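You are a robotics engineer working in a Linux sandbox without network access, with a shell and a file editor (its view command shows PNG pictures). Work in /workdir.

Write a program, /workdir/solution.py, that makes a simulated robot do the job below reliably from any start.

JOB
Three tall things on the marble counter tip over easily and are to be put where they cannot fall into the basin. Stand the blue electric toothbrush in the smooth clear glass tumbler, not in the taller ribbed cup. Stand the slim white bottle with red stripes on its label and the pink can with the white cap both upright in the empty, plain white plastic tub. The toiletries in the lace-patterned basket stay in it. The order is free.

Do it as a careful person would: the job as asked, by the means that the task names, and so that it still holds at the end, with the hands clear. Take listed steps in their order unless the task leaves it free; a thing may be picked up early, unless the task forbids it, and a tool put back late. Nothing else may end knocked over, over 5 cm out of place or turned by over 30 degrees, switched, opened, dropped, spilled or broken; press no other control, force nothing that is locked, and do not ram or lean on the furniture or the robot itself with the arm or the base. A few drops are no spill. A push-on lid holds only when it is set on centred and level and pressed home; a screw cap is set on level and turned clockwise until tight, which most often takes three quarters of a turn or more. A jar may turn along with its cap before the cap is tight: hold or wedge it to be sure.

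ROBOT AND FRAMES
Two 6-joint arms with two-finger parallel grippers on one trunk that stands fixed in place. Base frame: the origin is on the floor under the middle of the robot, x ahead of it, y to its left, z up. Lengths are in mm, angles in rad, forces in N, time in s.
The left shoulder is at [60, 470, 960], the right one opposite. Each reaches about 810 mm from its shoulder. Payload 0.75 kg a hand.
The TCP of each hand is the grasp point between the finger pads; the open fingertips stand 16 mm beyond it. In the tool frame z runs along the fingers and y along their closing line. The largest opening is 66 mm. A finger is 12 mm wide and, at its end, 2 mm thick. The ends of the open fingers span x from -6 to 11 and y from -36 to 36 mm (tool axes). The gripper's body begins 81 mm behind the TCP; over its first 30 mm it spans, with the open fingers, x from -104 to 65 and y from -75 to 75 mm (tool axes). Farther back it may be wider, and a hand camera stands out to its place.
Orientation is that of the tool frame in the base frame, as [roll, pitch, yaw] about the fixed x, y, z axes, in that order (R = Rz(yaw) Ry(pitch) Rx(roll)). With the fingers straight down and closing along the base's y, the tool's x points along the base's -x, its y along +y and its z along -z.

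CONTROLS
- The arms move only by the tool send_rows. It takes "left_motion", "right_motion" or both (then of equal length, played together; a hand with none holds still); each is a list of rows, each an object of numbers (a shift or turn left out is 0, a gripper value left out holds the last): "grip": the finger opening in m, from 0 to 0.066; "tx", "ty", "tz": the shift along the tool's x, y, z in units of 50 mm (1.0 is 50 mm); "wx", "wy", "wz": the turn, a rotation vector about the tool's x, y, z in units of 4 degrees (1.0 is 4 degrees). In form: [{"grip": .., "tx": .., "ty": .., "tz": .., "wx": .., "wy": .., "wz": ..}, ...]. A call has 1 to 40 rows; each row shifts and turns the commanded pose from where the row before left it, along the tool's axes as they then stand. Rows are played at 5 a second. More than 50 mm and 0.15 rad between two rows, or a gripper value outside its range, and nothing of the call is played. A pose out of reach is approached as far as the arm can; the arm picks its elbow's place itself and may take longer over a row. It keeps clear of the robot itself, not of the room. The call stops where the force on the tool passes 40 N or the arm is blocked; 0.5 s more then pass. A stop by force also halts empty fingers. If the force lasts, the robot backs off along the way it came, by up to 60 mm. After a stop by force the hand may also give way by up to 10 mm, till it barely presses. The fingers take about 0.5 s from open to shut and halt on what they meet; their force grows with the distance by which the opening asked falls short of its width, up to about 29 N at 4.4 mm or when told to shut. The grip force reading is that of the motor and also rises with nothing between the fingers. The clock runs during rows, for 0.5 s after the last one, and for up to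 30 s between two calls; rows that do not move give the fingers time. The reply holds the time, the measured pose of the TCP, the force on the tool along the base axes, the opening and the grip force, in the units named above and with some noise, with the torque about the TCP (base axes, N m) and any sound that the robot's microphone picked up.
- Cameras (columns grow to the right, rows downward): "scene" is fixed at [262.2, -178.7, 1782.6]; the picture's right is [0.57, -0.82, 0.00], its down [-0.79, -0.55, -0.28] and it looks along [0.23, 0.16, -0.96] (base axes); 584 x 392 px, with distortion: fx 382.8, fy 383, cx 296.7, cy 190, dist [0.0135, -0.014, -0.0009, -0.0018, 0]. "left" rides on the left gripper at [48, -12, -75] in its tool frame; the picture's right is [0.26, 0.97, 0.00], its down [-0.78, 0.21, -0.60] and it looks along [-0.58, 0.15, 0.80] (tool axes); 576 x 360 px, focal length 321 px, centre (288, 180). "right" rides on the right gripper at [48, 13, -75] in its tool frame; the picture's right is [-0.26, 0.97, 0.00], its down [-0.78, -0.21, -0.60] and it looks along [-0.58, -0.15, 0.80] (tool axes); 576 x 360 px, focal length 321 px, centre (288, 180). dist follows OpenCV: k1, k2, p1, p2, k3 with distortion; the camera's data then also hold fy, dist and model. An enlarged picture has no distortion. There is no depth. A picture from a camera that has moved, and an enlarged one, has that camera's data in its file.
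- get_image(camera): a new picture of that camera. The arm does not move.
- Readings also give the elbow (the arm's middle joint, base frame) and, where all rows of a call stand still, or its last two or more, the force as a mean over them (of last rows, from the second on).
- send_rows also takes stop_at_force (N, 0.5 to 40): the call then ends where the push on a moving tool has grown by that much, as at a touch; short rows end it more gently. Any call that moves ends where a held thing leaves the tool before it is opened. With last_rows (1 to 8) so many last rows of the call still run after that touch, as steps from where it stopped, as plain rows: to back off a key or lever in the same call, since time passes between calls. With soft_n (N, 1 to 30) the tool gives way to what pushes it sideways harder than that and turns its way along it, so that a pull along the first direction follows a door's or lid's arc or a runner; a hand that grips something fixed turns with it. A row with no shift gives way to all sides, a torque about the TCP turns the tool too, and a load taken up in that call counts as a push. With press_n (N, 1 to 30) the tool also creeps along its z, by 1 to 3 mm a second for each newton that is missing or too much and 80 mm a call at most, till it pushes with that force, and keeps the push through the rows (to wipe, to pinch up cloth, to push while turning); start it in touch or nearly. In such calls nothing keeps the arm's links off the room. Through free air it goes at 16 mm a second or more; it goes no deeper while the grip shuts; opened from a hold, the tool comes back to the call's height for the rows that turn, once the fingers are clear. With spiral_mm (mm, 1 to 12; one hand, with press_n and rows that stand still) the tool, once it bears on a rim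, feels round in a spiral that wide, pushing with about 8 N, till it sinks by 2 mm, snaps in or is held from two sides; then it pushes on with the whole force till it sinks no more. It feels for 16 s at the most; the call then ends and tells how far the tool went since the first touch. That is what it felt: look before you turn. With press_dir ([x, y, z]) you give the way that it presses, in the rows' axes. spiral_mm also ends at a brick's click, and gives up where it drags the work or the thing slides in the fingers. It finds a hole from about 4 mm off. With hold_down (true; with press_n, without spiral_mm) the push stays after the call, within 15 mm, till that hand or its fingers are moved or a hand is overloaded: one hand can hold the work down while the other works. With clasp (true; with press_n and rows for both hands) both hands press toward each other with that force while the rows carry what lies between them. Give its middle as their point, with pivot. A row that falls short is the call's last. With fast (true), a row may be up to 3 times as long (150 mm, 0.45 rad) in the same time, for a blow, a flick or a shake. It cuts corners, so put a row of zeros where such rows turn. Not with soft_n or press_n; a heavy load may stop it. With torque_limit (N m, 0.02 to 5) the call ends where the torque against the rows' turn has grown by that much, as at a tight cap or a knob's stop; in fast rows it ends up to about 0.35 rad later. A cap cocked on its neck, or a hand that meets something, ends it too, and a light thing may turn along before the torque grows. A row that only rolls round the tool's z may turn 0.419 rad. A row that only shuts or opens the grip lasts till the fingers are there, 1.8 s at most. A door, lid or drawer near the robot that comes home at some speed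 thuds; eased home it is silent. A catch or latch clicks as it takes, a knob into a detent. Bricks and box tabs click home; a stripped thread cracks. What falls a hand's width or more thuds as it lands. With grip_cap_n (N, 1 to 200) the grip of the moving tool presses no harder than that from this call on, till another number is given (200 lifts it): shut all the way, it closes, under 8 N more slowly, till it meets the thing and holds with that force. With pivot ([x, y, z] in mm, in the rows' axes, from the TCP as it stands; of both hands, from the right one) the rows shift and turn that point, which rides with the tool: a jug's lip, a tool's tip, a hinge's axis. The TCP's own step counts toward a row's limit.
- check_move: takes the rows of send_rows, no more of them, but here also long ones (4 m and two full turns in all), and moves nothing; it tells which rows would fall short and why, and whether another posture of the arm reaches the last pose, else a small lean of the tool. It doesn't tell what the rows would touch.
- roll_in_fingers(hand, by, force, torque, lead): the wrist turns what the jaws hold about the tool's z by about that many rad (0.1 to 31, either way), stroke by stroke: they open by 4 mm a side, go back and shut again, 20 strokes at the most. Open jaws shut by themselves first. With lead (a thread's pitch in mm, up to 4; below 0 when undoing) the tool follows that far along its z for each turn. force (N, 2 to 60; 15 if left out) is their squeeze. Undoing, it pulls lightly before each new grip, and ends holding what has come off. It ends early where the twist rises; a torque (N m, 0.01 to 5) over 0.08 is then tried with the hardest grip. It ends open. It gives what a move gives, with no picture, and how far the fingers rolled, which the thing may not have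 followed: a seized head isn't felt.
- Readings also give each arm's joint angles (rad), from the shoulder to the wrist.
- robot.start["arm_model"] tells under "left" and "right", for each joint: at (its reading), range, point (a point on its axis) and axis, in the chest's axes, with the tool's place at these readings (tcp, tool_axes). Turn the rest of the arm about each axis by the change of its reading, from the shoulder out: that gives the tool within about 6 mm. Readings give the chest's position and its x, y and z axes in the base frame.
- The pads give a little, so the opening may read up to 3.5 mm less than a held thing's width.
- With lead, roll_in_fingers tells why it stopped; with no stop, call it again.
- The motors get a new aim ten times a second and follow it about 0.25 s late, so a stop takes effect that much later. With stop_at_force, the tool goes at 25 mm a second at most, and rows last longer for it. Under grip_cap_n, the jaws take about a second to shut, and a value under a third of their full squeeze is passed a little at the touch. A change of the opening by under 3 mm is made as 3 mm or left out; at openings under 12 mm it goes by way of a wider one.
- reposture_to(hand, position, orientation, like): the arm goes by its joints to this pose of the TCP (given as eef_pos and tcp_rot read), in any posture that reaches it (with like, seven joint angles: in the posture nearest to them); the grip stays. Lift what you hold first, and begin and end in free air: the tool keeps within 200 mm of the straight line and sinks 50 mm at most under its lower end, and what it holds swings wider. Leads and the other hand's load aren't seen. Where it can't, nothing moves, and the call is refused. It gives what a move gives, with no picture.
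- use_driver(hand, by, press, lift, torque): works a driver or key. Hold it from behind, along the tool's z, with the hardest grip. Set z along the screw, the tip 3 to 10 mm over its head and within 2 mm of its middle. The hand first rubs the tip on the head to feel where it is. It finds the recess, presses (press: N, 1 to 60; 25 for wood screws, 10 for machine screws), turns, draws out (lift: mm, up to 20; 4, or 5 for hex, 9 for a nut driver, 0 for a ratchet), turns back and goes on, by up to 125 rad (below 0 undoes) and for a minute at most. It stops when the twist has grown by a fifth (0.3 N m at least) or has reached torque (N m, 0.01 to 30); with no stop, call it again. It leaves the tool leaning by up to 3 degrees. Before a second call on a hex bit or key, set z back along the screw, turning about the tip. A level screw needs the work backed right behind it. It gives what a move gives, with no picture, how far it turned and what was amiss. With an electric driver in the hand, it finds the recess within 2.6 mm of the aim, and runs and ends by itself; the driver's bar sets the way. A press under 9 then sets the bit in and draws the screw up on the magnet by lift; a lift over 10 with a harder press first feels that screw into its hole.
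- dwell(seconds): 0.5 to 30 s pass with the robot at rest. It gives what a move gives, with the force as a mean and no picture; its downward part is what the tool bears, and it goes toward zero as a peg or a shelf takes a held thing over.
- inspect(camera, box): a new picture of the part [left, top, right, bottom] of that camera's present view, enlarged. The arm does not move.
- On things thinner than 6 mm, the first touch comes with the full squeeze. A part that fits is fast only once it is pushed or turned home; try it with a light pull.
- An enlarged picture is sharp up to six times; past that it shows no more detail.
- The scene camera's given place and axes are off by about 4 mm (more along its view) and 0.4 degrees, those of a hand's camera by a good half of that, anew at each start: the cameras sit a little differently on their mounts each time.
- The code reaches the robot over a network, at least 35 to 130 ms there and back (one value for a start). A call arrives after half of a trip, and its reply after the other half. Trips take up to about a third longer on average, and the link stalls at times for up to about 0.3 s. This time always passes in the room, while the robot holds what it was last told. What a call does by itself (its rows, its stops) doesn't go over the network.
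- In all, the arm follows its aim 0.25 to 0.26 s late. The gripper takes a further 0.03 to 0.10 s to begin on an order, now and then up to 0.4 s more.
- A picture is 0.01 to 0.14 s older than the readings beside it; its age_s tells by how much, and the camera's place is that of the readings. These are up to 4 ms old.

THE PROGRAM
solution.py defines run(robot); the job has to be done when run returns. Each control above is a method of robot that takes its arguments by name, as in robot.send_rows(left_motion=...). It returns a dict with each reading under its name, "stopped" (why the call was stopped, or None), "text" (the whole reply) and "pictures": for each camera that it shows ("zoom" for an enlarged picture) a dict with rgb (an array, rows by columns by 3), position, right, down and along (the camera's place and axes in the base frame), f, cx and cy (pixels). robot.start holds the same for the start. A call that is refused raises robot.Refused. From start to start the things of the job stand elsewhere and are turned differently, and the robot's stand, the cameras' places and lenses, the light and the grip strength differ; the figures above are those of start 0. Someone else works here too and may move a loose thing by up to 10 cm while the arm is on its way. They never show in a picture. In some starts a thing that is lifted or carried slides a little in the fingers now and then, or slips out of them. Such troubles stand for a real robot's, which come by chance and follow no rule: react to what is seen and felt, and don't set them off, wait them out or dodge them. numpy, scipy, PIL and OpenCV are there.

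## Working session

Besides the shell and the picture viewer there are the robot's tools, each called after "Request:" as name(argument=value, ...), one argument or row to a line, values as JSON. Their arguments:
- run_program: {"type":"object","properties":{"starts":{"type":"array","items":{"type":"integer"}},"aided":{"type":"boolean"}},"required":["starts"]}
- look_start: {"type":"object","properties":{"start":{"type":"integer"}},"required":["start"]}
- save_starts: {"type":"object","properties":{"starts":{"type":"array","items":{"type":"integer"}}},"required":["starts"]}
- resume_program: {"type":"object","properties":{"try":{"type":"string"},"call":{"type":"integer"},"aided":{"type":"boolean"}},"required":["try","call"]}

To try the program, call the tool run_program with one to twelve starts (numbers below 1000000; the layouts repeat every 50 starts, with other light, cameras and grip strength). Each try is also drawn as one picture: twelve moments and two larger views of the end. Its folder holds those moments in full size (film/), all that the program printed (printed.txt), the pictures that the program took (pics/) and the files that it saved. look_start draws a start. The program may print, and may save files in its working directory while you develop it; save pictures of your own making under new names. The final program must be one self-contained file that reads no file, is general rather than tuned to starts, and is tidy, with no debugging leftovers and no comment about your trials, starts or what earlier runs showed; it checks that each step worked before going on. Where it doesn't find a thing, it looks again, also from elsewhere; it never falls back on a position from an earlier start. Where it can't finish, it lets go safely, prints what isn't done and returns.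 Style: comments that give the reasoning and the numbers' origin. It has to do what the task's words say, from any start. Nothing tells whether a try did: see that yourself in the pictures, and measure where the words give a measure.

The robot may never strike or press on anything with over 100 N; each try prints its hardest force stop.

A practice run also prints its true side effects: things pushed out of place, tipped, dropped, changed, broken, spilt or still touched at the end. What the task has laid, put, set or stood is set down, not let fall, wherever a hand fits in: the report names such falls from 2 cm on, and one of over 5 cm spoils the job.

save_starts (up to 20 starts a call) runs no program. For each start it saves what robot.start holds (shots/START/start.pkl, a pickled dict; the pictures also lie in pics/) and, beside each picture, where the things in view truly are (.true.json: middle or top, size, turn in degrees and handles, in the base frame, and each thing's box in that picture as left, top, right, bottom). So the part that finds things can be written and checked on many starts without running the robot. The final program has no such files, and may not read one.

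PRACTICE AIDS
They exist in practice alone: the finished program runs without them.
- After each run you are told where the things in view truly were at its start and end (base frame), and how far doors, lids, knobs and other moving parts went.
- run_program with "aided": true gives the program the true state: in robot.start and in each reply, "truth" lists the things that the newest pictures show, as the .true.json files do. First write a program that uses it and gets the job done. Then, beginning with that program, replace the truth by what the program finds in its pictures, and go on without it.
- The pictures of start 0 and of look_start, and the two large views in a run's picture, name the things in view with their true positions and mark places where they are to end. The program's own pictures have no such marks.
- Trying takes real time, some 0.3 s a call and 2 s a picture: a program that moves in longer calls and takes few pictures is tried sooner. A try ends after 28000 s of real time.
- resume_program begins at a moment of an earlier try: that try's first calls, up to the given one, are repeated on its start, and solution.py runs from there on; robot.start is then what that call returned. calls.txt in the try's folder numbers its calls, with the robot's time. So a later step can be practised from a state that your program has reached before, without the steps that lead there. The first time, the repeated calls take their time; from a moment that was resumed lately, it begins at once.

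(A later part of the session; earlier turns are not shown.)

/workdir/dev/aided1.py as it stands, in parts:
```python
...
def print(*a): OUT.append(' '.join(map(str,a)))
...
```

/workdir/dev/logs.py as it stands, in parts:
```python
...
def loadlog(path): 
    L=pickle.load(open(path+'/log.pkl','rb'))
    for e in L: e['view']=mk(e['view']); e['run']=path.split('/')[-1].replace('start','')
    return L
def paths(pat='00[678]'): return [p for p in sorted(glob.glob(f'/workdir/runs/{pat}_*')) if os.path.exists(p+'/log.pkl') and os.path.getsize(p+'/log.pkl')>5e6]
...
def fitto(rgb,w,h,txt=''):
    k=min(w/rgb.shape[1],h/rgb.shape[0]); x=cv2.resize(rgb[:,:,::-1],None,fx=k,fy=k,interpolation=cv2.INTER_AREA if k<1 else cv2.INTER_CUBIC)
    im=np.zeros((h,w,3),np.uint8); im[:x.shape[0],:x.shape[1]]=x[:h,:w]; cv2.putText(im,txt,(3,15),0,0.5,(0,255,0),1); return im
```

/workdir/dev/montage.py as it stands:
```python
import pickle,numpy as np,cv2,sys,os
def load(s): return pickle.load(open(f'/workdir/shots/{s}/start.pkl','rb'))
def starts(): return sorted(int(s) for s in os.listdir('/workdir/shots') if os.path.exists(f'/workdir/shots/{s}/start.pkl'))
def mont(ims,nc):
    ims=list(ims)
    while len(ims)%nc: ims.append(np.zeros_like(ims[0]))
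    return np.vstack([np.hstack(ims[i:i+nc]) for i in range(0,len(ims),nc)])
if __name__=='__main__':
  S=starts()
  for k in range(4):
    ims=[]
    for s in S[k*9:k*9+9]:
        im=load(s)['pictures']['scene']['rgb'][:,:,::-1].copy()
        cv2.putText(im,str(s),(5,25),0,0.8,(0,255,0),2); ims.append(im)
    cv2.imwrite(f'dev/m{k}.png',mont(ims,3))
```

```bash
cd /workdir; cat dev/aided1.py dev/lib.py dev/logs.py dev/truth.py dev/tplan.py
```

```text
import pickle
NAMES={'electric toothbrush':'brush','colour developer bottle':'bottle','hair mousse can':'can','white plastic tub':'tub','tooth glass':'glass'}
DYS={(436, -54): 0.0, (475, -22): 0.0, (443, -32): 0.0, (479, -26): 0.0, (454, -75): -50.0, (459, -9): 0.0, (463, 38): 50.0, (440, 22): 0, (510, 14): 0, (510, -33): 0, (469, -150): -100.0, (466, -88): -50.0, (441, -115): -50.0, (488, 52): 50, (500, -20): 0, (500, 18): 0, (478, 17): 50.0, (452, -39): 0.0, (482, -105): -100.0, (488, 74): 50.0, (513, 62): 50, (488, -16): 0.0, (508, -64): -50, (437, -78): -50.0, (488, 23): 50, (524, 14): 0, (480, 74): 100.0, (530, -81): -50, (464, -67): 0.0, (537, -148): -100, (500, 30): 50.0, (486, -22): 0.0, (445, -27): 0.0, (474, -14): 0, (515, -17): 0.0}
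class Rec:
    def __init__(s,r): s.r=r; s.start=r.start; s.Refused=r.Refused; s.T={}; s.log=[]; s.note(r.start)
    def note(s,rep):
        s.now={}; s.t=rep.get('t')
        for x in rep.get('truth') or []:
            if x['name']=='tooth glass' and 'top' in x: x={**x,'centre':[*x['top'][:2],941.],'foot_top_z':[x['top'][2]-12,987.],'tilt':0}
            if 'foot_top_z' in x: s.T[NAMES.get(x['name'],x['name'])]=x; s.now[NAMES.get(x['name'],x['name'])]=x
    def __getattr__(s,n):
        def f(**k):
            rep=getattr(s.r,n)(**k); s.note(rep)
            if rep.get('stopped'): print('   STOP',rep['stopped'])
            for l in rep['text'].split('\n'):
                if 'sound' in l or 'reach' in l or 'heard' in l: print('   TXT',l)
            return rep
        return f
import builtins
OUT=[]
def print(*a): OUT.append(' '.join(map(str,a)))
def run(robot):
    robot=Rec(robot); log=[]
    arms={s:Arm(robot,s) for s in SIDE}
    def keep(tag,view,arm=None,name=None):
        log.append(dict(tag=tag,name=name,view=dict(view.__dict__),truth={k:dict(v) for k,v in robot.T.items()},now=list(robot.now),side=arm and arm.side,poses={s:a.pose.copy() for s,a in arms.items()},width=arm and arm.width))
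    def hand(tag,arm,name):
        keep(tag,View(robot.get_image(camera=arm.side)['pictures'][arm.side]),arm,name); show(tag,arm,name)
    def show(tag,arm,name):
        x=robot.now.get(name)
        print(f'  {tag:8s} t {robot.t} pose {arm.pose[:3].round(1)} {np.degrees(arm.pose[3:]).round(1)} aim-pose {(arm.aim-arm.pose)[:3].round(1)} w {arm.width} F {arm.force}',x and (x['centre'],x['tilt'],x['foot_top_z']))
    def things():
        o={}
        for k in NAMES.values():
            x=robot.T[k]; o[k]=Thing(k,np.array([*x['centre'][:2],x['foot_top_z'][0]]),UP,np.radians(x['yaw']) if k=='tub' else 0.)
        return o
    def survey():
        keep('survey',enlarge(robot,[330,-420,895],[800,420,1115],2))
    for s,a in arms.items():
        up=a.aim.copy(); up[0]-=70; up[2]=max(up[2],1130); up[4]=1.4
        a.go(up,FREE); a.go(PARK[s],FREE)
    survey()
    dy=None
    for k in ('hair gel tube','hair wax tin','deodorant stick','lace pattern basket'):
        if k in robot.T: dy=robot.T[k]['centre'][1]-{'hair gel tube':64,'hair wax tin':-105,'deodorant stick':143,'lace pattern basket':142}[k]
    if dy is None:
        B={(489,-97):0}
        dy=DYS.get(tuple(int(v) for v in robot.T['tub']['centre'][:2]),0); print('dy by table',dy)
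    room=fixtures([0,dy]); todo=list(HOME)
    try:
      while todo:
        th=things(); j=plan(todo,room,th)[0]; a=arms[j.side]; n=j.name; h=HOME[n]
        print(n,j.side,j.take[:3],np.degrees(j.take[3:]).round(),j.put[:3].round(1),np.degrees(j.put[3:]).round())
        pre=backed_off(j.take,STAND_OFF)
        a.follow(route(a.side,a.aim,pre,gather(room,th))[0],FREE)
        hand('pre',a,n); keep('pre_scene',enlarge(robot,[330,-350,895],[780,350,1115]),a,n)
        def moved(skip=None):
            t2=things(); m={k:(t2[k].foot-th[k].foot) for k in th if k!=skip and np.linalg.norm(t2[k].foot-th[k].foot)>8}
            if m: print('MOVED',m)
            return m
        if moved():
            a.follow(route(a.side,a.aim,PARK[a.side],gather(room,things()))[0],FREE); survey(); continue
        a.step_to(backed_off(j.take,42)); hand('mid',a,n)
        if moved():
            a.step_to(pre); a.follow(route(a.side,a.aim,PARK[a.side],gather(room,things()))[0],FREE); survey(); continue
        a.step_to(backed_off(j.take,16)); show('16',a,n); a.step_to(j.take); hand('at',a,n)
        if moved():
            a.step_to(pre); a.follow(route(a.side,a.aim,PARK[a.side],gather(room,things()))[0],FREE); survey(); continue
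        a.grip(np.linspace(a.width,0,8),8); z0=a.pose[2]; show('shut',a,n)
        a.go(raised(a.side,a.aim,LIFT+10)); hand('lift',a,n); moved(n)
        R=axes_of(j.take); held=Thing(n,R.T@(-GRIP_HEIGHT[n]*UP),R.T@UP); rise=RIM[h]-FLOOR[h]+HOVER
        j.put[2]=z0+FLOOR[h]
        hov=shifted(j.put,rise*UP)
        cut=a.follow(route(a.side,a.aim,hov,gather(room,th,[n]),a.width,load_spheres(held),False)[0],CARRY); show('arrive',a,n)
        hand('hover',a,n); keep('hover_scene',enlarge(robot,j.put[:3]-[130,130,170],j.put[:3]+[130,130,110]),a,n); show('hover',a,n)
        if cut or a.width<4:
            print('LOST',cut); a.grip(OPEN); a.follow(route(a.side,a.aim,PARK[a.side],gather(room,th,[n]))[0],FREE); survey(); print(robot.T[n])
            if robot.T[n]['tilt']>10: todo.remove(n)
            continue
        m=moved(n)
        if h in m:
            j.put[:2]+=m[h][:2]; a.step_to(shifted(j.put,rise*UP))
        for d in (rise-12,rise-45,22,9,2):
            a.step_to(shifted(j.put,d*UP)); show(f'd{d:.0f}',a,n)
        for i in range(2):
            a.shift(-4*UP); show('down',a,n)
        hand('down',a,n); moved(n)
        a.grip(np.linspace(a.width,release_width(n),4)); show('open',a,n)
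        a.shift(-way_in(j.put)*STAND_OFF+8*UP); hand('back',a,n)
        todo.remove(n)
        a.follow(route(a.side,a.aim,PARK[a.side],gather(room,things()))[0],FREE,grip=OPEN); survey(); moved(n)
    finally:
        pickle.dump(log,open('log.pkl','wb'))
        open('trace.txt','w').write('\n'.join(OUT)); builtins.print([l[:120] for l in OUT if any(w in l for w in ('MOVED','LOST','STOP','TXT'))]); print('END',{k:(robot.T[k]['centre'],robot.T[k]['tilt']) for k in NAMES.values()})
import glob
def src(parts): return ''.join(open(f).read() for f in sorted(glob.glob('/workdir/src/[a-z]_*.py')) if f.split('/')[-1][0] in parts)
def loadlib(parts,g): exec(compile(src(parts),'lib','exec'),g)
from lib import *; loadlib('abcdefghij',globals())
import pickle,glob,os
from montage import mont
def mk(d):
    v=View.__new__(View); v.__dict__.update(d); return v
def loadlog(path): 
    L=pickle.load(open(path+'/log.pkl','rb'))
    for e in L: e['view']=mk(e['view']); e['run']=path.split('/')[-1].replace('start','')
    return L
def paths(pat='00[678]'): return [p for p in sorted(glob.glob(f'/workdir/runs/{pat}_*')) if os.path.exists(p+'/log.pkl') and os.path.getsize(p+'/log.pkl')>5e6]
def entries(tags,names=None,pat='00[678]'):
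    for p in paths(pat):
        for e in loadlog(p):
            if e['tag'] in tags and (names is None or e['name'] in names): yield e
def fitto(rgb,w,h,txt=''):
    k=min(w/rgb.shape[1],h/rgb.shape[0]); x=cv2.resize(rgb[:,:,::-1],None,fx=k,fy=k,interpolation=cv2.INTER_AREA if k<1 else cv2.INTER_CUBIC)
    im=np.zeros((h,w,3),np.uint8); im[:x.shape[0],:x.shape[1]]=x[:h,:w]; cv2.putText(im,txt,(3,15),0,0.5,(0,255,0),1); return im
import json,pickle,numpy as np
from montage import *
N={'electric toothbrush':'brush','colour developer bottle':'bottle','hair mousse can':'can','white plastic tub':'tub','tooth glass':'glass'}
def truth(s):
    o={}
    for c in ('scene','left','right'):
        for x in json.load(open(f'/workdir/shots/{s}/pics/000_{c}.true.json'))['things']:
            if 'foot_top_z' in x: o[N.get(x['name'],x['name'])]=x
    return o
if __name__=='__main__':
    other={}
    for s in starts():
        t=truth(s); d=load(s)
        print(s,' '.join(f"{k}:{int(t[k]['centre'][0])},{int(t[k]['centre'][1])}" if k in t else f'{k}:?' for k in N.values()), 'tubyaw',t['tub']['yaw'],'gel',t.get('hair gel tube',{}).get('centre'), 'cam',d['pictures']['scene']['position'].round(),d['pictures']['scene']['f'],d['pictures']['scene']['rgb'].shape[:2])
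        for k in t:
            if k not in N.values(): other.setdefault(k,[]).append((s,t[k]['centre'],t[k]['size']))
    for k,v in other.items(): print(k,v[:3])
from lib import *; loadlib('abcd',globals())
from geo import *
import time,sys
DY={7:0,8:0,9:0,13:50,14:0,15:0,20:50,22:-50,25:50,26:0,28:-50,30:-100,34:0}
GL={2:(596,-186),7:(585,-153),8:(547,-199),10:(586,-276),15:(594,-184),26:(560,-150),28:(600,-240)}
def layout(s):
    t=truth(s); dy=t['hair gel tube']['centre'][1]-64 if 'hair gel tube' in t else DY[s]
    th={k:Thing(k,np.array([*(t[k]['centre'][:2] if k in t else GL[s]),895.]),UP,np.radians(t[k]['yaw']) if k=='tub' else 0.) for k in N.values()}
    return dy,th
if __name__=='__main__':
  for s in [int(a) for a in sys.argv[1:]] or starts():
    dy,things=layout(s); room=fixtures([0,dy]); todo=list(HOME); out=f'{s:2d}'
    t0=time.time()
    while todo:
        J=plan(todo,room,things)
        if not J: out+=' NONE '+str(todo); break
        j=J[0]; sol=gather(room,things,[j.name]); al=gather(room,things)
        g1=min(clearance(j.side,backed_off(j.take,d),sol)[0] for d in (0,25,50,75)); g2=min(clearance(j.side,backed_off(j.put,d),sol,release_width(j.name))[0] for d in (0,25,50,75))
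        R=axes_of(j.take); held=Thing(j.name,R.T@(-GRIP_HEIGHT[j.name]*UP),R.T@UP)
        r1=route(j.side,PARK[j.side],backed_off(j.take,STAND_OFF),al)[1]
        h=HOME[j.name]
        r2=route(j.side,shifted(j.take,LIFT*UP),shifted(j.put,(RIM[h]-FLOOR[h]+HOVER)*UP),sol,46,load_spheres(held),False)[1]
        things[j.name]=Thing(j.name,j.put[:3]-GRIP_HEIGHT[j.name]*UP,UP)
        r3=route(j.side,backed_off(j.put,STAND_OFF),PARK[j.side],gather(room,things))[1]
        out+=f' | {j.name:6s} {j.side[0]} p{np.degrees(j.take[4]):.0f} y{np.degrees(j.take[3]):4.0f}{np.degrees(j.put[3]):4.0f} g{g1:3.0f}{g2:3.0f} r{r1:3.0f}{r2:3.0f}{r3:3.0f}'
        todo.remove(j.name)
    print(out,f'{time.time()-t0:.0f}s',flush=True)
```

```bash
cd /workdir; cat dev/montage.py dev/thand.py dev/teval.py dev/theld.py; cat runs/008_start9/trace.txt | cut -c1-230
```

```text
import pickle,numpy as np,cv2,sys,os
def load(s): return pickle.load(open(f'/workdir/shots/{s}/start.pkl','rb'))
def starts(): return sorted(int(s) for s in os.listdir('/workdir/shots') if os.path.exists(f'/workdir/shots/{s}/start.pkl'))
def mont(ims,nc):
    ims=list(ims)
    while len(ims)%nc: ims.append(np.zeros_like(ims[0]))
    return np.vstack([np.hstack(ims[i:i+nc]) for i in range(0,len(ims),nc)])
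if __name__=='__main__':
  S=starts()
  for k in range(4):
    ims=[]
    for s in S[k*9:k*9+9]:
        im=load(s)['pictures']['scene']['rgb'][:,:,::-1].copy()
        cv2.putText(im,str(s),(5,25),0,0.8,(0,255,0),2); ims.append(im)
    cv2.imwrite(f'dev/m{k}.png',mont(ims,3))
from logs import *
import time,sys
def overlay(v,t,im=None,col=(0,255,0)):
    im=v.rgb.copy() if im is None else im
    a,b,w,_=LATHES[t.name].strokes(v.position,t.foot[None],t.axis[None])
    for p,q,k in zip(v.project(a[0]),v.project(b[0]),w[0]):
        if k and abs(p).max()<5000: cv2.line(im,tuple((p*8).astype(int)),tuple((q*8).astype(int)),col,1,cv2.LINE_AA,3)
    return im
if __name__=='__main__':
    n=sys.argv[1]; ims=[]; res=[]
    for e in entries(['pre','mid','at'],[n]):
        T=e['truth'][n]; g=Thing(n,np.array([*T['centre'][:2],895.]),UP); t0=time.time()
        t,q=locate_close(e['view'],g,(33,15,25),0.12); y=e['poses'][e['side']][3]; B=np.array([heading(y),heading(y+np.pi/2),UP])
        d=B@(t.at(GRIP_HEIGHT[n])-g.at(GRIP_HEIGHT[n])); l=np.degrees(B@t.axis)[:2]
        print(('\n'+e['run'].ljust(7)) if e['tag']=='pre' else '|','q%.2f'%q,'%4.0f%4.0f%4.0f'%tuple(d),' l%5.1f%5.1f'%tuple(l),end='')
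        res.append((e['tag'],e['run'],e['view'],t,q))
        if e['tag']=='pre': ims.append(fitto(np.ascontiguousarray(overlay(e['view'],t)[::-1,::-1][100:,130:450]),320,260,e['run']))
    print(time.time()-t0)
    cv2.imwrite(f'h_{n}.png',mont(ims[:20],5))
def closeup(e,t,w=400,h=560):
    v=e['view']; n=t.name
    big=mk({**{k:v.__dict__[k] for k in ('position','axes')},'rgb':cv2.resize(v.rgb,None,fx=2,fy=2,interpolation=cv2.INTER_CUBIC),'f':v.f*2,'centre':v.centre*2+.5})
    im=overlay(big,t); c=int(np.clip(big.project(t.at(GRIP_HEIGHT[n]))[0]-w//2,0,1152-w))
    return np.ascontiguousarray(im[:h,c:c+w][::-1,::-1,::-1])
from thand import *
import logs
if not os.path.exists('/tmp/hand.pkl'):
    pickle.dump([dict(e,view=dict(e['view'].__dict__)) for e in entries(['pre','mid','at','lift','hover','down','back'])],open('/tmp/hand.pkl','wb'))
E=[e for e in pickle.load(open('/tmp/hand.pkl','rb')) if e['tag'] in('pre','mid','at')]
for cfg in sys.argv[1:]:
    exec(cfg,logs.__dict__); out=cfg
    for n in PROFILE:
        D=[];Q=[];R=[]
        for e in E:
            if e['name']!=n: continue
            T=e['truth'][n]; g=Thing(n,np.array([*T['centre'][:2],895.]),UP)
            t,q=locate_close(mk(e['view']),g,(33,24,25),0.12); y=e['poses'][e['side']][3]; B=np.array([heading(y),heading(y+np.pi/2),UP])
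            D.append([*(B@(t.at(GRIP_HEIGHT[n])-g.at(GRIP_HEIGHT[n]))),*np.degrees(B@t.axis)[:2]]); Q.append(q); R.append(e['run'])
        D=np.array(D).reshape(-1,3,5); dev=np.abs(D-np.median(D,1,keepdims=True))
        out+=f'\n  {n:6s} q {np.min(Q):.2f} {np.mean(Q):.2f} rms {np.sqrt((dev**2).mean((0,1))).round(1)} bad {[(R[3*i],j,int(dev[i,j,0])) for i,j in zip(*np.nonzero(dev[...,0]>5))]}'.replace('np.int64','')
    print(out,flush=True)
from thand import *
A=pickle.load(open('/tmp/hand.pkl','rb')); n=sys.argv[1]; ims=[]
for e in A:
    if e['name']!=n: continue
    v=e['view']=mk(e['view']); P=e['poses'][e['side']]; R=axes_of(P); T=e['truth'][n]; G=GRIP_HEIGHT[n]
    if e['tag']=='at':
        t,q=locate_close(v,Thing(n,np.array([*T['centre'][:2],895.]),UP),(33,24,25),0.12)
        ax=R.T@t.axis; c=R.T@(t.at(G)-P[:3]); ax[1]=0; ax=unit(ax); c[1]=0; z0=P[2]-895
        print('\n',e['run'].ljust(7),c.round(),end='')
    if e['tag'] in('lift','hover','down'):
        half=(length_of(n)-G)/2
        g=Thing(n,P[:3]+R@(c-(G+half-3)*ax),R@ax)
        t,q=locate_close(v,g,(3,half+6,9),0.04)
        c2=R.T@(t.at(G)-P[:3]); 
        print(f" | q{q:.2f} slide {(c-c2)@ax:3.0f} true {P[2]-T['foot_top_z'][0]-z0:3.0f} lat {c2[1]:2.0f} lean {np.degrees(R.T@t.axis-ax).round()[1:]}",end='')
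        if e['tag']=='hover': ims.append(fitto(np.ascontiguousarray(overlay(v,t)[::-1,::-1][:,130:450]),256,288,e['run']))
cv2.imwrite(f'h_{n}.png',mont(ims[:21],7))
dy by table 0
bottle left [ 625.  108. 1023.] [-15.  36.   0.] [ 520.1   -0.  1027. ] [-38.  36.   0.]
  pre      t None pose [ 553.3  129.2 1045.8] [-14.5  36.7   0.6] aim-pose [ 2.8 -2.7  0.4] w 66.0 F [-12.2  10.4  -2.6] ([625.0, 108.0, 966.0], 0, [895.0, 1037.0])
  mid      t None pose [ 586.1  118.  1036.6] [-15.1  36.   -0.2] aim-pose [ 3.1 -2.4 -0.2] w 66.0 F [-14.5  12.5  -2.7] ([625.0, 108.0, 966.0], 0, [895.0, 1037.0])
  16       t 17.1 pose [ 610.2  110.6 1028.5] [-15.4  35.7  -0.4] aim-pose [ 3.2 -1.1 -0.8] w 66.0 F [-17.4  14.7  -5. ] ([625.0, 108.0, 966.0], 0, [895.0, 1037.0])
  at       t None pose [ 625.   107.4 1022.8] [-15.3  35.8  -0. ] aim-pose [ 3.2 -0.5 -0.6] w 66.0 F [-18.5  14.5  -4.2] ([625.0, 108.0, 966.0], 0, [895.0, 1037.0])
  shut     t 21.0 pose [ 627.8  110.1 1023.9] [-14.8  35.9   0.5] aim-pose [ 0.4 -3.2 -1.7] w 23.1 F [-7.1  7.8  0. ] ([626.0, 109.0, 967.0], 2, [895.0, 1039.0])
  lift     t None pose [ 628.3  108.7 1053.5] [-14.7  36.3   0.4] aim-pose [-0.1 -1.8  3.7] w 23.1 F [-15.6  13.2  -7.2] ([626.0, 108.0, 996.0], 3, [924.0, 1069.0])
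  arrive   t 27.1 pose [ 520.7    2.8 1119.7] [-36.7  36.8   0.5] aim-pose [-0.6 -2.8  4.2] w 23.1 F [-16.3  20.2 -12.6] ([518.0, 2.0, 1065.0], 3, [992.0, 1137.0])
  hover    t None pose [ 520.7    2.8 1119.7] [-36.7  36.8   0.5] aim-pose [-0.6 -2.8  4.2] w 23.1 F [-16.3  20.2 -12.6] ([518.0, 2.0, 1065.0], 3, [992.0, 1137.0])
  hover    t None pose [ 520.7    2.8 1119.7] [-36.7  36.8   0.5] aim-pose [-0.6 -2.8  4.2] w 23.1 F [-16.3  20.2 -12.6] ([518.0, 2.0, 1065.0], 3, [992.0, 1137.0])
  d84      t 28.7 pose [ 521.1   -1.4 1113.2] [-37.5  36.    0.2] aim-pose [-1.7 -1.5  2.9] w 23.1 F [ 6.3 -7.   7.3] ([519.0, -2.0, 1058.0], 3, [986.0, 1130.0])
  d51      t 30.5 pose [ 520.6   -1.9 1066.5] [-37.8  37.1  -0.2] aim-pose [-2.2  0.4 15.3] w 23.1 F [ 13.1 -14.4   3.8] ([518.0, -3.0, 1011.0], 3, [939.0, 1084.0])
  d22      t 32.1 pose [ 5.2120e+02 -4.0000e-01  1.0449e+03] [-37.1  36.7   0.3] aim-pose [-3.4  0.8 20.3] w 23.1 F [ 15.7 -17.    2.8] ([519.0, -1.0, 990.0], 3, [917.0, 1062.0])
  d9       t 33.5 pose [ 5.1970e+02 -9.0000e-01  1.0315e+03] [-37.6  36.1   0. ] aim-pose [-3.   1.7 25.7] w 23.1 F [ 15.8 -20.7   0.4] ([518.0, -2.0, 976.0], 3, [904.0, 1049.0])
  d2       t 34.7 pose [ 518.9   -1.1 1030.5] [-38.   36.1  -0.2] aim-pose [-1.9  2.7 25.1] w 23.1 F [ 16.6 -19.6   0.3] ([517.0, -2.0, 975.0], 3, [903.0, 1048.0])
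  down     t 35.9 pose [ 5.1890e+02 -7.0000e-01  1.0281e+03] [-38.   35.9  -0.1] aim-pose [-1.9  2.3 23.5] w 23.1 F [ 14.6 -16.1   0.9] ([517.0, -2.0, 973.0], 3, [901.0, 1046.0])
  down     t 37.1 pose [ 518.6   -1.1 1026.6] [-38.2  35.7  -0.1] aim-pose [-1.6  2.7 21. ] w 23.1 F [ 14.4 -17.3   1.2] ([517.0, -2.0, 971.0], 3, [899.0, 1044.0])
  down     t None pose [ 518.6   -1.1 1026.6] [-38.2  35.7  -0.1] aim-pose [-1.6  2.7 21. ] w 23.1 F [ 14.4 -17.3   1.2] ([517.0, -2.0, 971.0], 3, [899.0, 1044.0])
  open     t 38.6 pose [ 5.1930e+02 -3.0000e-01  1.0271e+03] [-37.8  35.5  -0. ] aim-pose [-2.3  1.9 20.5] w 57.1 F [ 11.7 -15.    0.7] ([515.0, -5.0, 970.0], 0, [899.0, 1041.0])
  back     t None pose [ 465.2   42.8 1065.2] [-37.8  34.9  -0.1] aim-pose [-4.7  2.3 13.6] w 57.1 F [ 13.8 -13.5   0.4] ([515.0, -5.0, 970.0], 0, [899.0, 1041.0])
can right [ 698.  -98. 1045.] [45. 18.  0.] [ 500.   -66.5 1049. ] [75. 18.  0.]
  pre      t None pose [ 644.8 -151.7 1063.7] [45.2 17.8 -0.1] aim-pose [ 0.8  1.3 -7. ] w 66.0 F [ 3.9 -0.9  6. ] ([698.0, -98.0, 985.0], 0, [895.0, 1075.0])
  mid      t None pose [ 666.5 -127.9 1043. ] [44.8 18.8  0.2] aim-pose [3.  1.9 1.6] w 66.0 F [-17.6  -7.7   1. ] ([698.0, -98.0, 985.0], 0, [895.0, 1075.0])
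  16       t 54.8 pose [ 689.8 -110.2 1048.7] [44.9 18.1  0.1] aim-pose [0.  2.9 0.4] w 66.0 F [-16.4  -7.3   1.9] ([703.0, -95.0, 986.0], 4, [894.0, 1078.0])
  at       t None pose [ 698.7  -98.  1045.7] [44.8 17.9  0. ] aim-pose [-0.7  2.9 -0.3] w 66.0 F [-23.5  -9.2   0.4] ([708.0, -92.0, 987.0], 8, [894.0, 1081.0])
MOVED {'can': array([10.,  6., -1.])}
can right [ 697.  -99. 1045.] [45. 18.  0.] [ 500.   -66.5 1049. ] [75. 18.  0.]
  pre      t None pose [ 644.9 -152.4 1061.6] [45.2 17.8 -0.2] aim-pose [-0.3  1.  -4.9] w 66.0 F [2.9 0.1 4.9] ([697.0, -99.0, 985.0], 0, [895.0, 1075.0])
  mid      t None pose [ 666.2 -131.2 1047.1] [44.8 18.8  0.4] aim-pose [ 1.2  3.9 -0.4] w 66.0 F [-19.   -7.5   0.5] ([697.0, -99.0, 985.0], 0, [895.0, 1075.0])
  16       t 74.3 pose [ 686.4 -109.9 1045.4] [45.  18.   0.1] aim-pose [0.6 3.6 1.7] w 66.0 F [-19.9  -8.5   0.5] ([701.0, -96.0, 986.0], 3, [895.0, 1078.0])
  at       t None pose [ 698.3  -97.8 1046.3] [45. 18.  0.] aim-pose [-0.7  2.4  0.4] w 66.0 F [-23.9  -9.2  -0.6] ([704.0, -98.0, 986.0], 4, [895.0, 1078.0])
  shut     t 78.8 pose [ 698.   -95.4 1046.2] [45.2 17.7 -0.5] aim-pose [-0.4  0.   0.5] w 44.9 F [-6.7 -2.8  3.2] ([703.0, -105.0, 987.0], 6, [894.0, 1079.0])
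  lift     t None pose [ 692.1  -97.9 1046.1] [45.5 20.   0.4] aim-pose [-3.9 -2.  35.6] w 44.7 F [16.6  7.2 -6.6] ([696.0, -107.0, 987.0], 6, [894.0, 1080.0])
  arrive   t 85.3 pose [ 502.3  -69.3 1140.4] [75.1 19.2  0.1] aim-pose [-2.3  2.8  5.8] w 44.7 F [-3.2 -3.3 -0.8] ([507.0, -72.0, 1087.0], 5, [995.0, 1179.0])
  hover    t None pose [ 502.3  -69.3 1140.4] [75.1 19.2  0.1] aim-pose [-2.3  2.8  5.8] w 44.7 F [-3.2 -3.3 -0.8] ([507.0, -72.0, 1087.0], 5, [995.0, 1179.0])
  hover    t None pose [ 502.3  -69.3 1140.4] [75.1 19.2  0.1] aim-pose [-2.3  2.8  5.8] w 44.7 F [-3.2 -3.3 -0.8] ([507.0, -72.0, 1087.0], 5, [995.0, 1179.0])
  d84      t 87.2 pose [ 499.7  -65.  1135.3] [75.1 17.7 -0.2] aim-pose [-2.   1.4  4.7] w 44.7 F [8.5 2.7 4.5] ([506.0, -66.0, 1082.0], 6, [990.0, 1174.0])
  d51      t 89.0 pose [ 497.9  -66.6 1108.5] [74.9 17.4 -0.7] aim-pose [ 0.1  1.5 -2.6] w 44.7 F [1.9 0.3 4.6] ([507.0, -68.0, 1054.0], 6, [962.0, 1146.0])
  d22      t 91.0 pose [ 500.9  -65.5 1072.6] [75.  18.   0.2] aim-pose [-0.8  0.5 -3. ] w 44.7 F [1.9 1.1 4. ] ([510.0, -68.0, 1017.0], 6, [926.0, 1109.0])
  d9       t 92.4 pose [ 499.1  -66.1 1059. ] [75.1 18.   0.3] aim-pose [ 0.1  0.2 -2.8] w 44.7 F [1.9 0.  3.4] ([509.0, -69.0, 1003.0], 5, [911.0, 1095.0])
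  d2       t 93.6 pose [ 500.   -66.4 1052.8] [74.7 17.8 -0.2] aim-pose [ 0.1  0.1 -3.4] w 44.7 F [2.5 0.1 4.7] ([511.0, -69.0, 997.0], 5, [905.0, 1089.0])
  down     t 94.8 pose [ 500.3  -66.5 1048.2] [74.8 17.8 -0.3] aim-pose [-0.2  0.2 -2.8] w 44.7 F [1.  0.4 4.5] ([511.0, -69.0, 992.0], 5, [900.0, 1084.0])
  down     t 96.0 pose [ 499.9  -66.8 1046.8] [74.6 17.6 -0.2] aim-pose [ 0.2  0.5 -5.4] w 44.7 F [3.7 2.3 4.5] ([511.0, -70.0, 991.0], 5, [899.0, 1082.0])
  down     t None pose [ 499.9  -66.8 1046.8] [74.6 17.6 -0.2] aim-pose [ 0.2  0.5 -5.4] w 44.7 F [3.7 2.3 4.5] ([511.0, -70.0, 991.0], 5, [899.0, 1082.0])
  open     t 97.5 pose [ 499.5  -67.  1046.5] [75.  17.5  0. ] aim-pose [ 0.6  0.7 -5.1] w 65.8 F [-1.6  0.5  3.9] ([506.0, -66.0, 989.0], 0, [899.0, 1079.0])
  back     t None pose [ 483.1 -135.5 1049.7] [75.3 18.7  1.5] aim-pose [-2.1 -2.4 11.4] w 65.6 F [16.   8.1 -1.9] ([505.0, -67.0, 989.0], 0, [899.0, 1079.0])
brush right [ 381.  -55. 1055.] [82. 30.  0.] [ 571. -185. 1067.] [60. 30.  0.]
  pre      t None pose [ 369.7 -129.  1074.1] [82.  30.4 -0.5] aim-pose [1.8 2.2 0.3] w 65.6 F [-8.7 -2.8 -0.8] ([381.0, -55.0, 1002.0], 0, [895.0, 1110.0])
  mid      t None pose [ 374.6  -97.8 1066.3] [82.8 30.3  0.2] aim-pose [ 2.9  4.8 -0.1] w 65.6 F [-10.   -8.6  -1.8] ([381.0, -55.0, 1002.0], 0, [895.0, 1110.0])
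  16       t 112.6 pose [ 379.7  -70.6 1059.7] [82.8 29.9 -0.1] aim-pose [ 2.2  5.  -0.7] w 65.6 F [-10.5  -9.1  -1. ] ([381.0, -55.0, 1002.0], 0, [895.0, 1110.0])
  at       t None pose [ 381.4  -54.  1055. ] [82.7 29.9  0.3] aim-pose [ 1.8  4.  -0.7] w 65.6 F [-10.  -10.5  -1.9] ([381.0, -55.0, 1002.0], 0, [895.0, 1110.0])
  shut     t 116.9 pose [ 382.   -52.8 1055.6] [82.2 29.9  0.1] aim-pose [ 1.2  2.8 -1.3] w 9.5 F [-4.4 -5.6  0.3] ([388.0, -56.0, 1003.0], 3, [895.0, 1111.0])
  lift     t None pose [ 384.9  -50.6 1071.7] [82.7 31.4  1.4] aim-pose [-1.7  0.6 17.6] w 9.5 F [-1.9 -1.8 -9.3] ([387.0, -55.0, 1020.0], 5, [912.0, 1129.0])
  arrive   t 123.2 pose [ 568.1 -186.5 1165.5] [60.4 31.   0.4] aim-pose [2.9 1.5 4.1] w 9.5 F [-18.2  -5.2  -8.8] ([566.0, -192.0, 1114.0], 4, [1005.0, 1222.0])
  hover    t None pose [ 568.1 -186.5 1165.5] [60.4 31.   0.4] aim-pose [2.9 1.5 4.1] w 9.5 F [-18.2  -5.2  -8.8] ([566.0, -192.0, 1114.0], 4, [1005.0, 1222.0])
  hover    t None pose [ 568.1 -186.5 1165.5] [60.4 31.   0.4] aim-pose [2.9 1.5 4.1] w 9.5 F [-18.2  -5.2  -8.8] ([566.0, -192.0, 1114.0], 4, [1005.0, 1222.0])
  d90      t 124.8 pose [ 572.9 -185.7 1162.2] [59.6 29.8 -0.4] aim-pose [ 1.   2.2 -0.5] w 9.5 F [1.9 0.4 4.2] ([573.0, -191.0, 1110.0], 3, [1002.0, 1219.0])
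  d57      t 126.8 pose [ 572.6 -184.6 1121.9] [60.2 29.7  0.1] aim-pose [-0.6  1.8  2.2] w 9.5 F [5.7 2.1 4.8] ([574.0, -191.0, 1070.0], 4, [961.0, 1178.0])
  d22      t 128.6 pose [ 571.  -186.1 1093.3] [60.  29.8  0.1] aim-pose [-0.6  2.9 -1.5] w 9.5 F [4.1 0.2 5.8] ([574.0, -193.0, 1041.0], 3, [932.0, 1149.0])
  d9       t 130.0 pose [ 569.5 -186.2 1079.1] [59.9 29.9 -0.3] aim-pose [ 0.9  4.1 -4. ] w 9.5 F [ 2.  -0.7  5.5] ([574.0, -194.0, 1026.0], 3, [918.0, 1135.0])
  d2       t 131.4 pose [ 571.7 -183.5 1069.2] [59.9 29.9 -0.3] aim-pose [ 0.2  2.6 -3.6] w 9.5 F [ 2.5 -0.4  5.5] ([576.0, -192.0, 1016.0], 3, [908.0, 1125.0])
  down     t 132.6 pose [ 571.8 -183.1 1068.3] [59.9 29.7 -0.3] aim-pose [ 0.1  2.2 -6.7] w 9.5 F [ 1.4 -0.5  7. ] ([576.0, -191.0, 1015.0], 3, [907.0, 1123.0])
  down     t 133.8 pose [ 572.4 -182.8 1068.2] [59.8 29.1 -0.3] aim-pose [ -0.5   1.9 -10.6] w 9.5 F [ 2.4 -0.3  8.1] ([577.0, -191.0, 1015.0], 3, [907.0, 1123.0])
  down     t None pose [ 572.4 -182.8 1068.2] [59.8 29.1 -0.3] aim-pose [ -0.5   1.9 -10.6] w 9.5 F [ 2.4 -0.3  8.1] ([577.0, -191.0, 1015.0], 3, [907.0, 1123.0])
  open     t 135.8 pose [ 571.9 -183.4 1061.5] [60. 30. -0.] aim-pose [ 0.   2.5 -3.9] w 66.0 F [-3.2 -1.5  3.5] ([571.0, -188.0, 1014.0], 0, [907.0, 1122.0])
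  back     t None pose [ 540.2 -243.7 1072.5] [60.7 31.   1.3] aim-pose [-4.5  0.1 12.5] w 66.0 F [17.3  4.2  0.4] ([571.0, -188.0, 1014.0], 0, [907.0, 1122.0])
```

```bash
cd /workdir/dev; cat > m_survey.py <<'E'
from logs import *
ims=[]
for p in paths():
    L=loadlog(p); e=[e for e in L if e['tag']=='survey'][0]
    ims.append(fitto(e['view'].rgb,500,380,e['run']))
print(len(ims))
mont(ims[:9],3,'m0.png'); mont(ims[9:18],3,'m1.png')
E
python m_survey.py
```

```text
18Traceback (most recent call last):
  File "/workdir/dev/m_survey.py", line 7, in <module>
    mont(ims[:9],3,'m0.png'); mont(ims[9:18],3,'m1.png')
    ~~~~^^^^^^^^^^^^^^^^^^^^
TypeError: mont() takes 2 positional arguments but 3 were given
```

```bash
cd /workdir/dev; sed -i "s/^mont(ims.*/cv2.imwrite('m0.png',mont(ims[:9],3)); cv2.imwrite('m1.png',mont(ims[9:18],3))/" m_survey.py; python m_survey.py
```

```text
18
```

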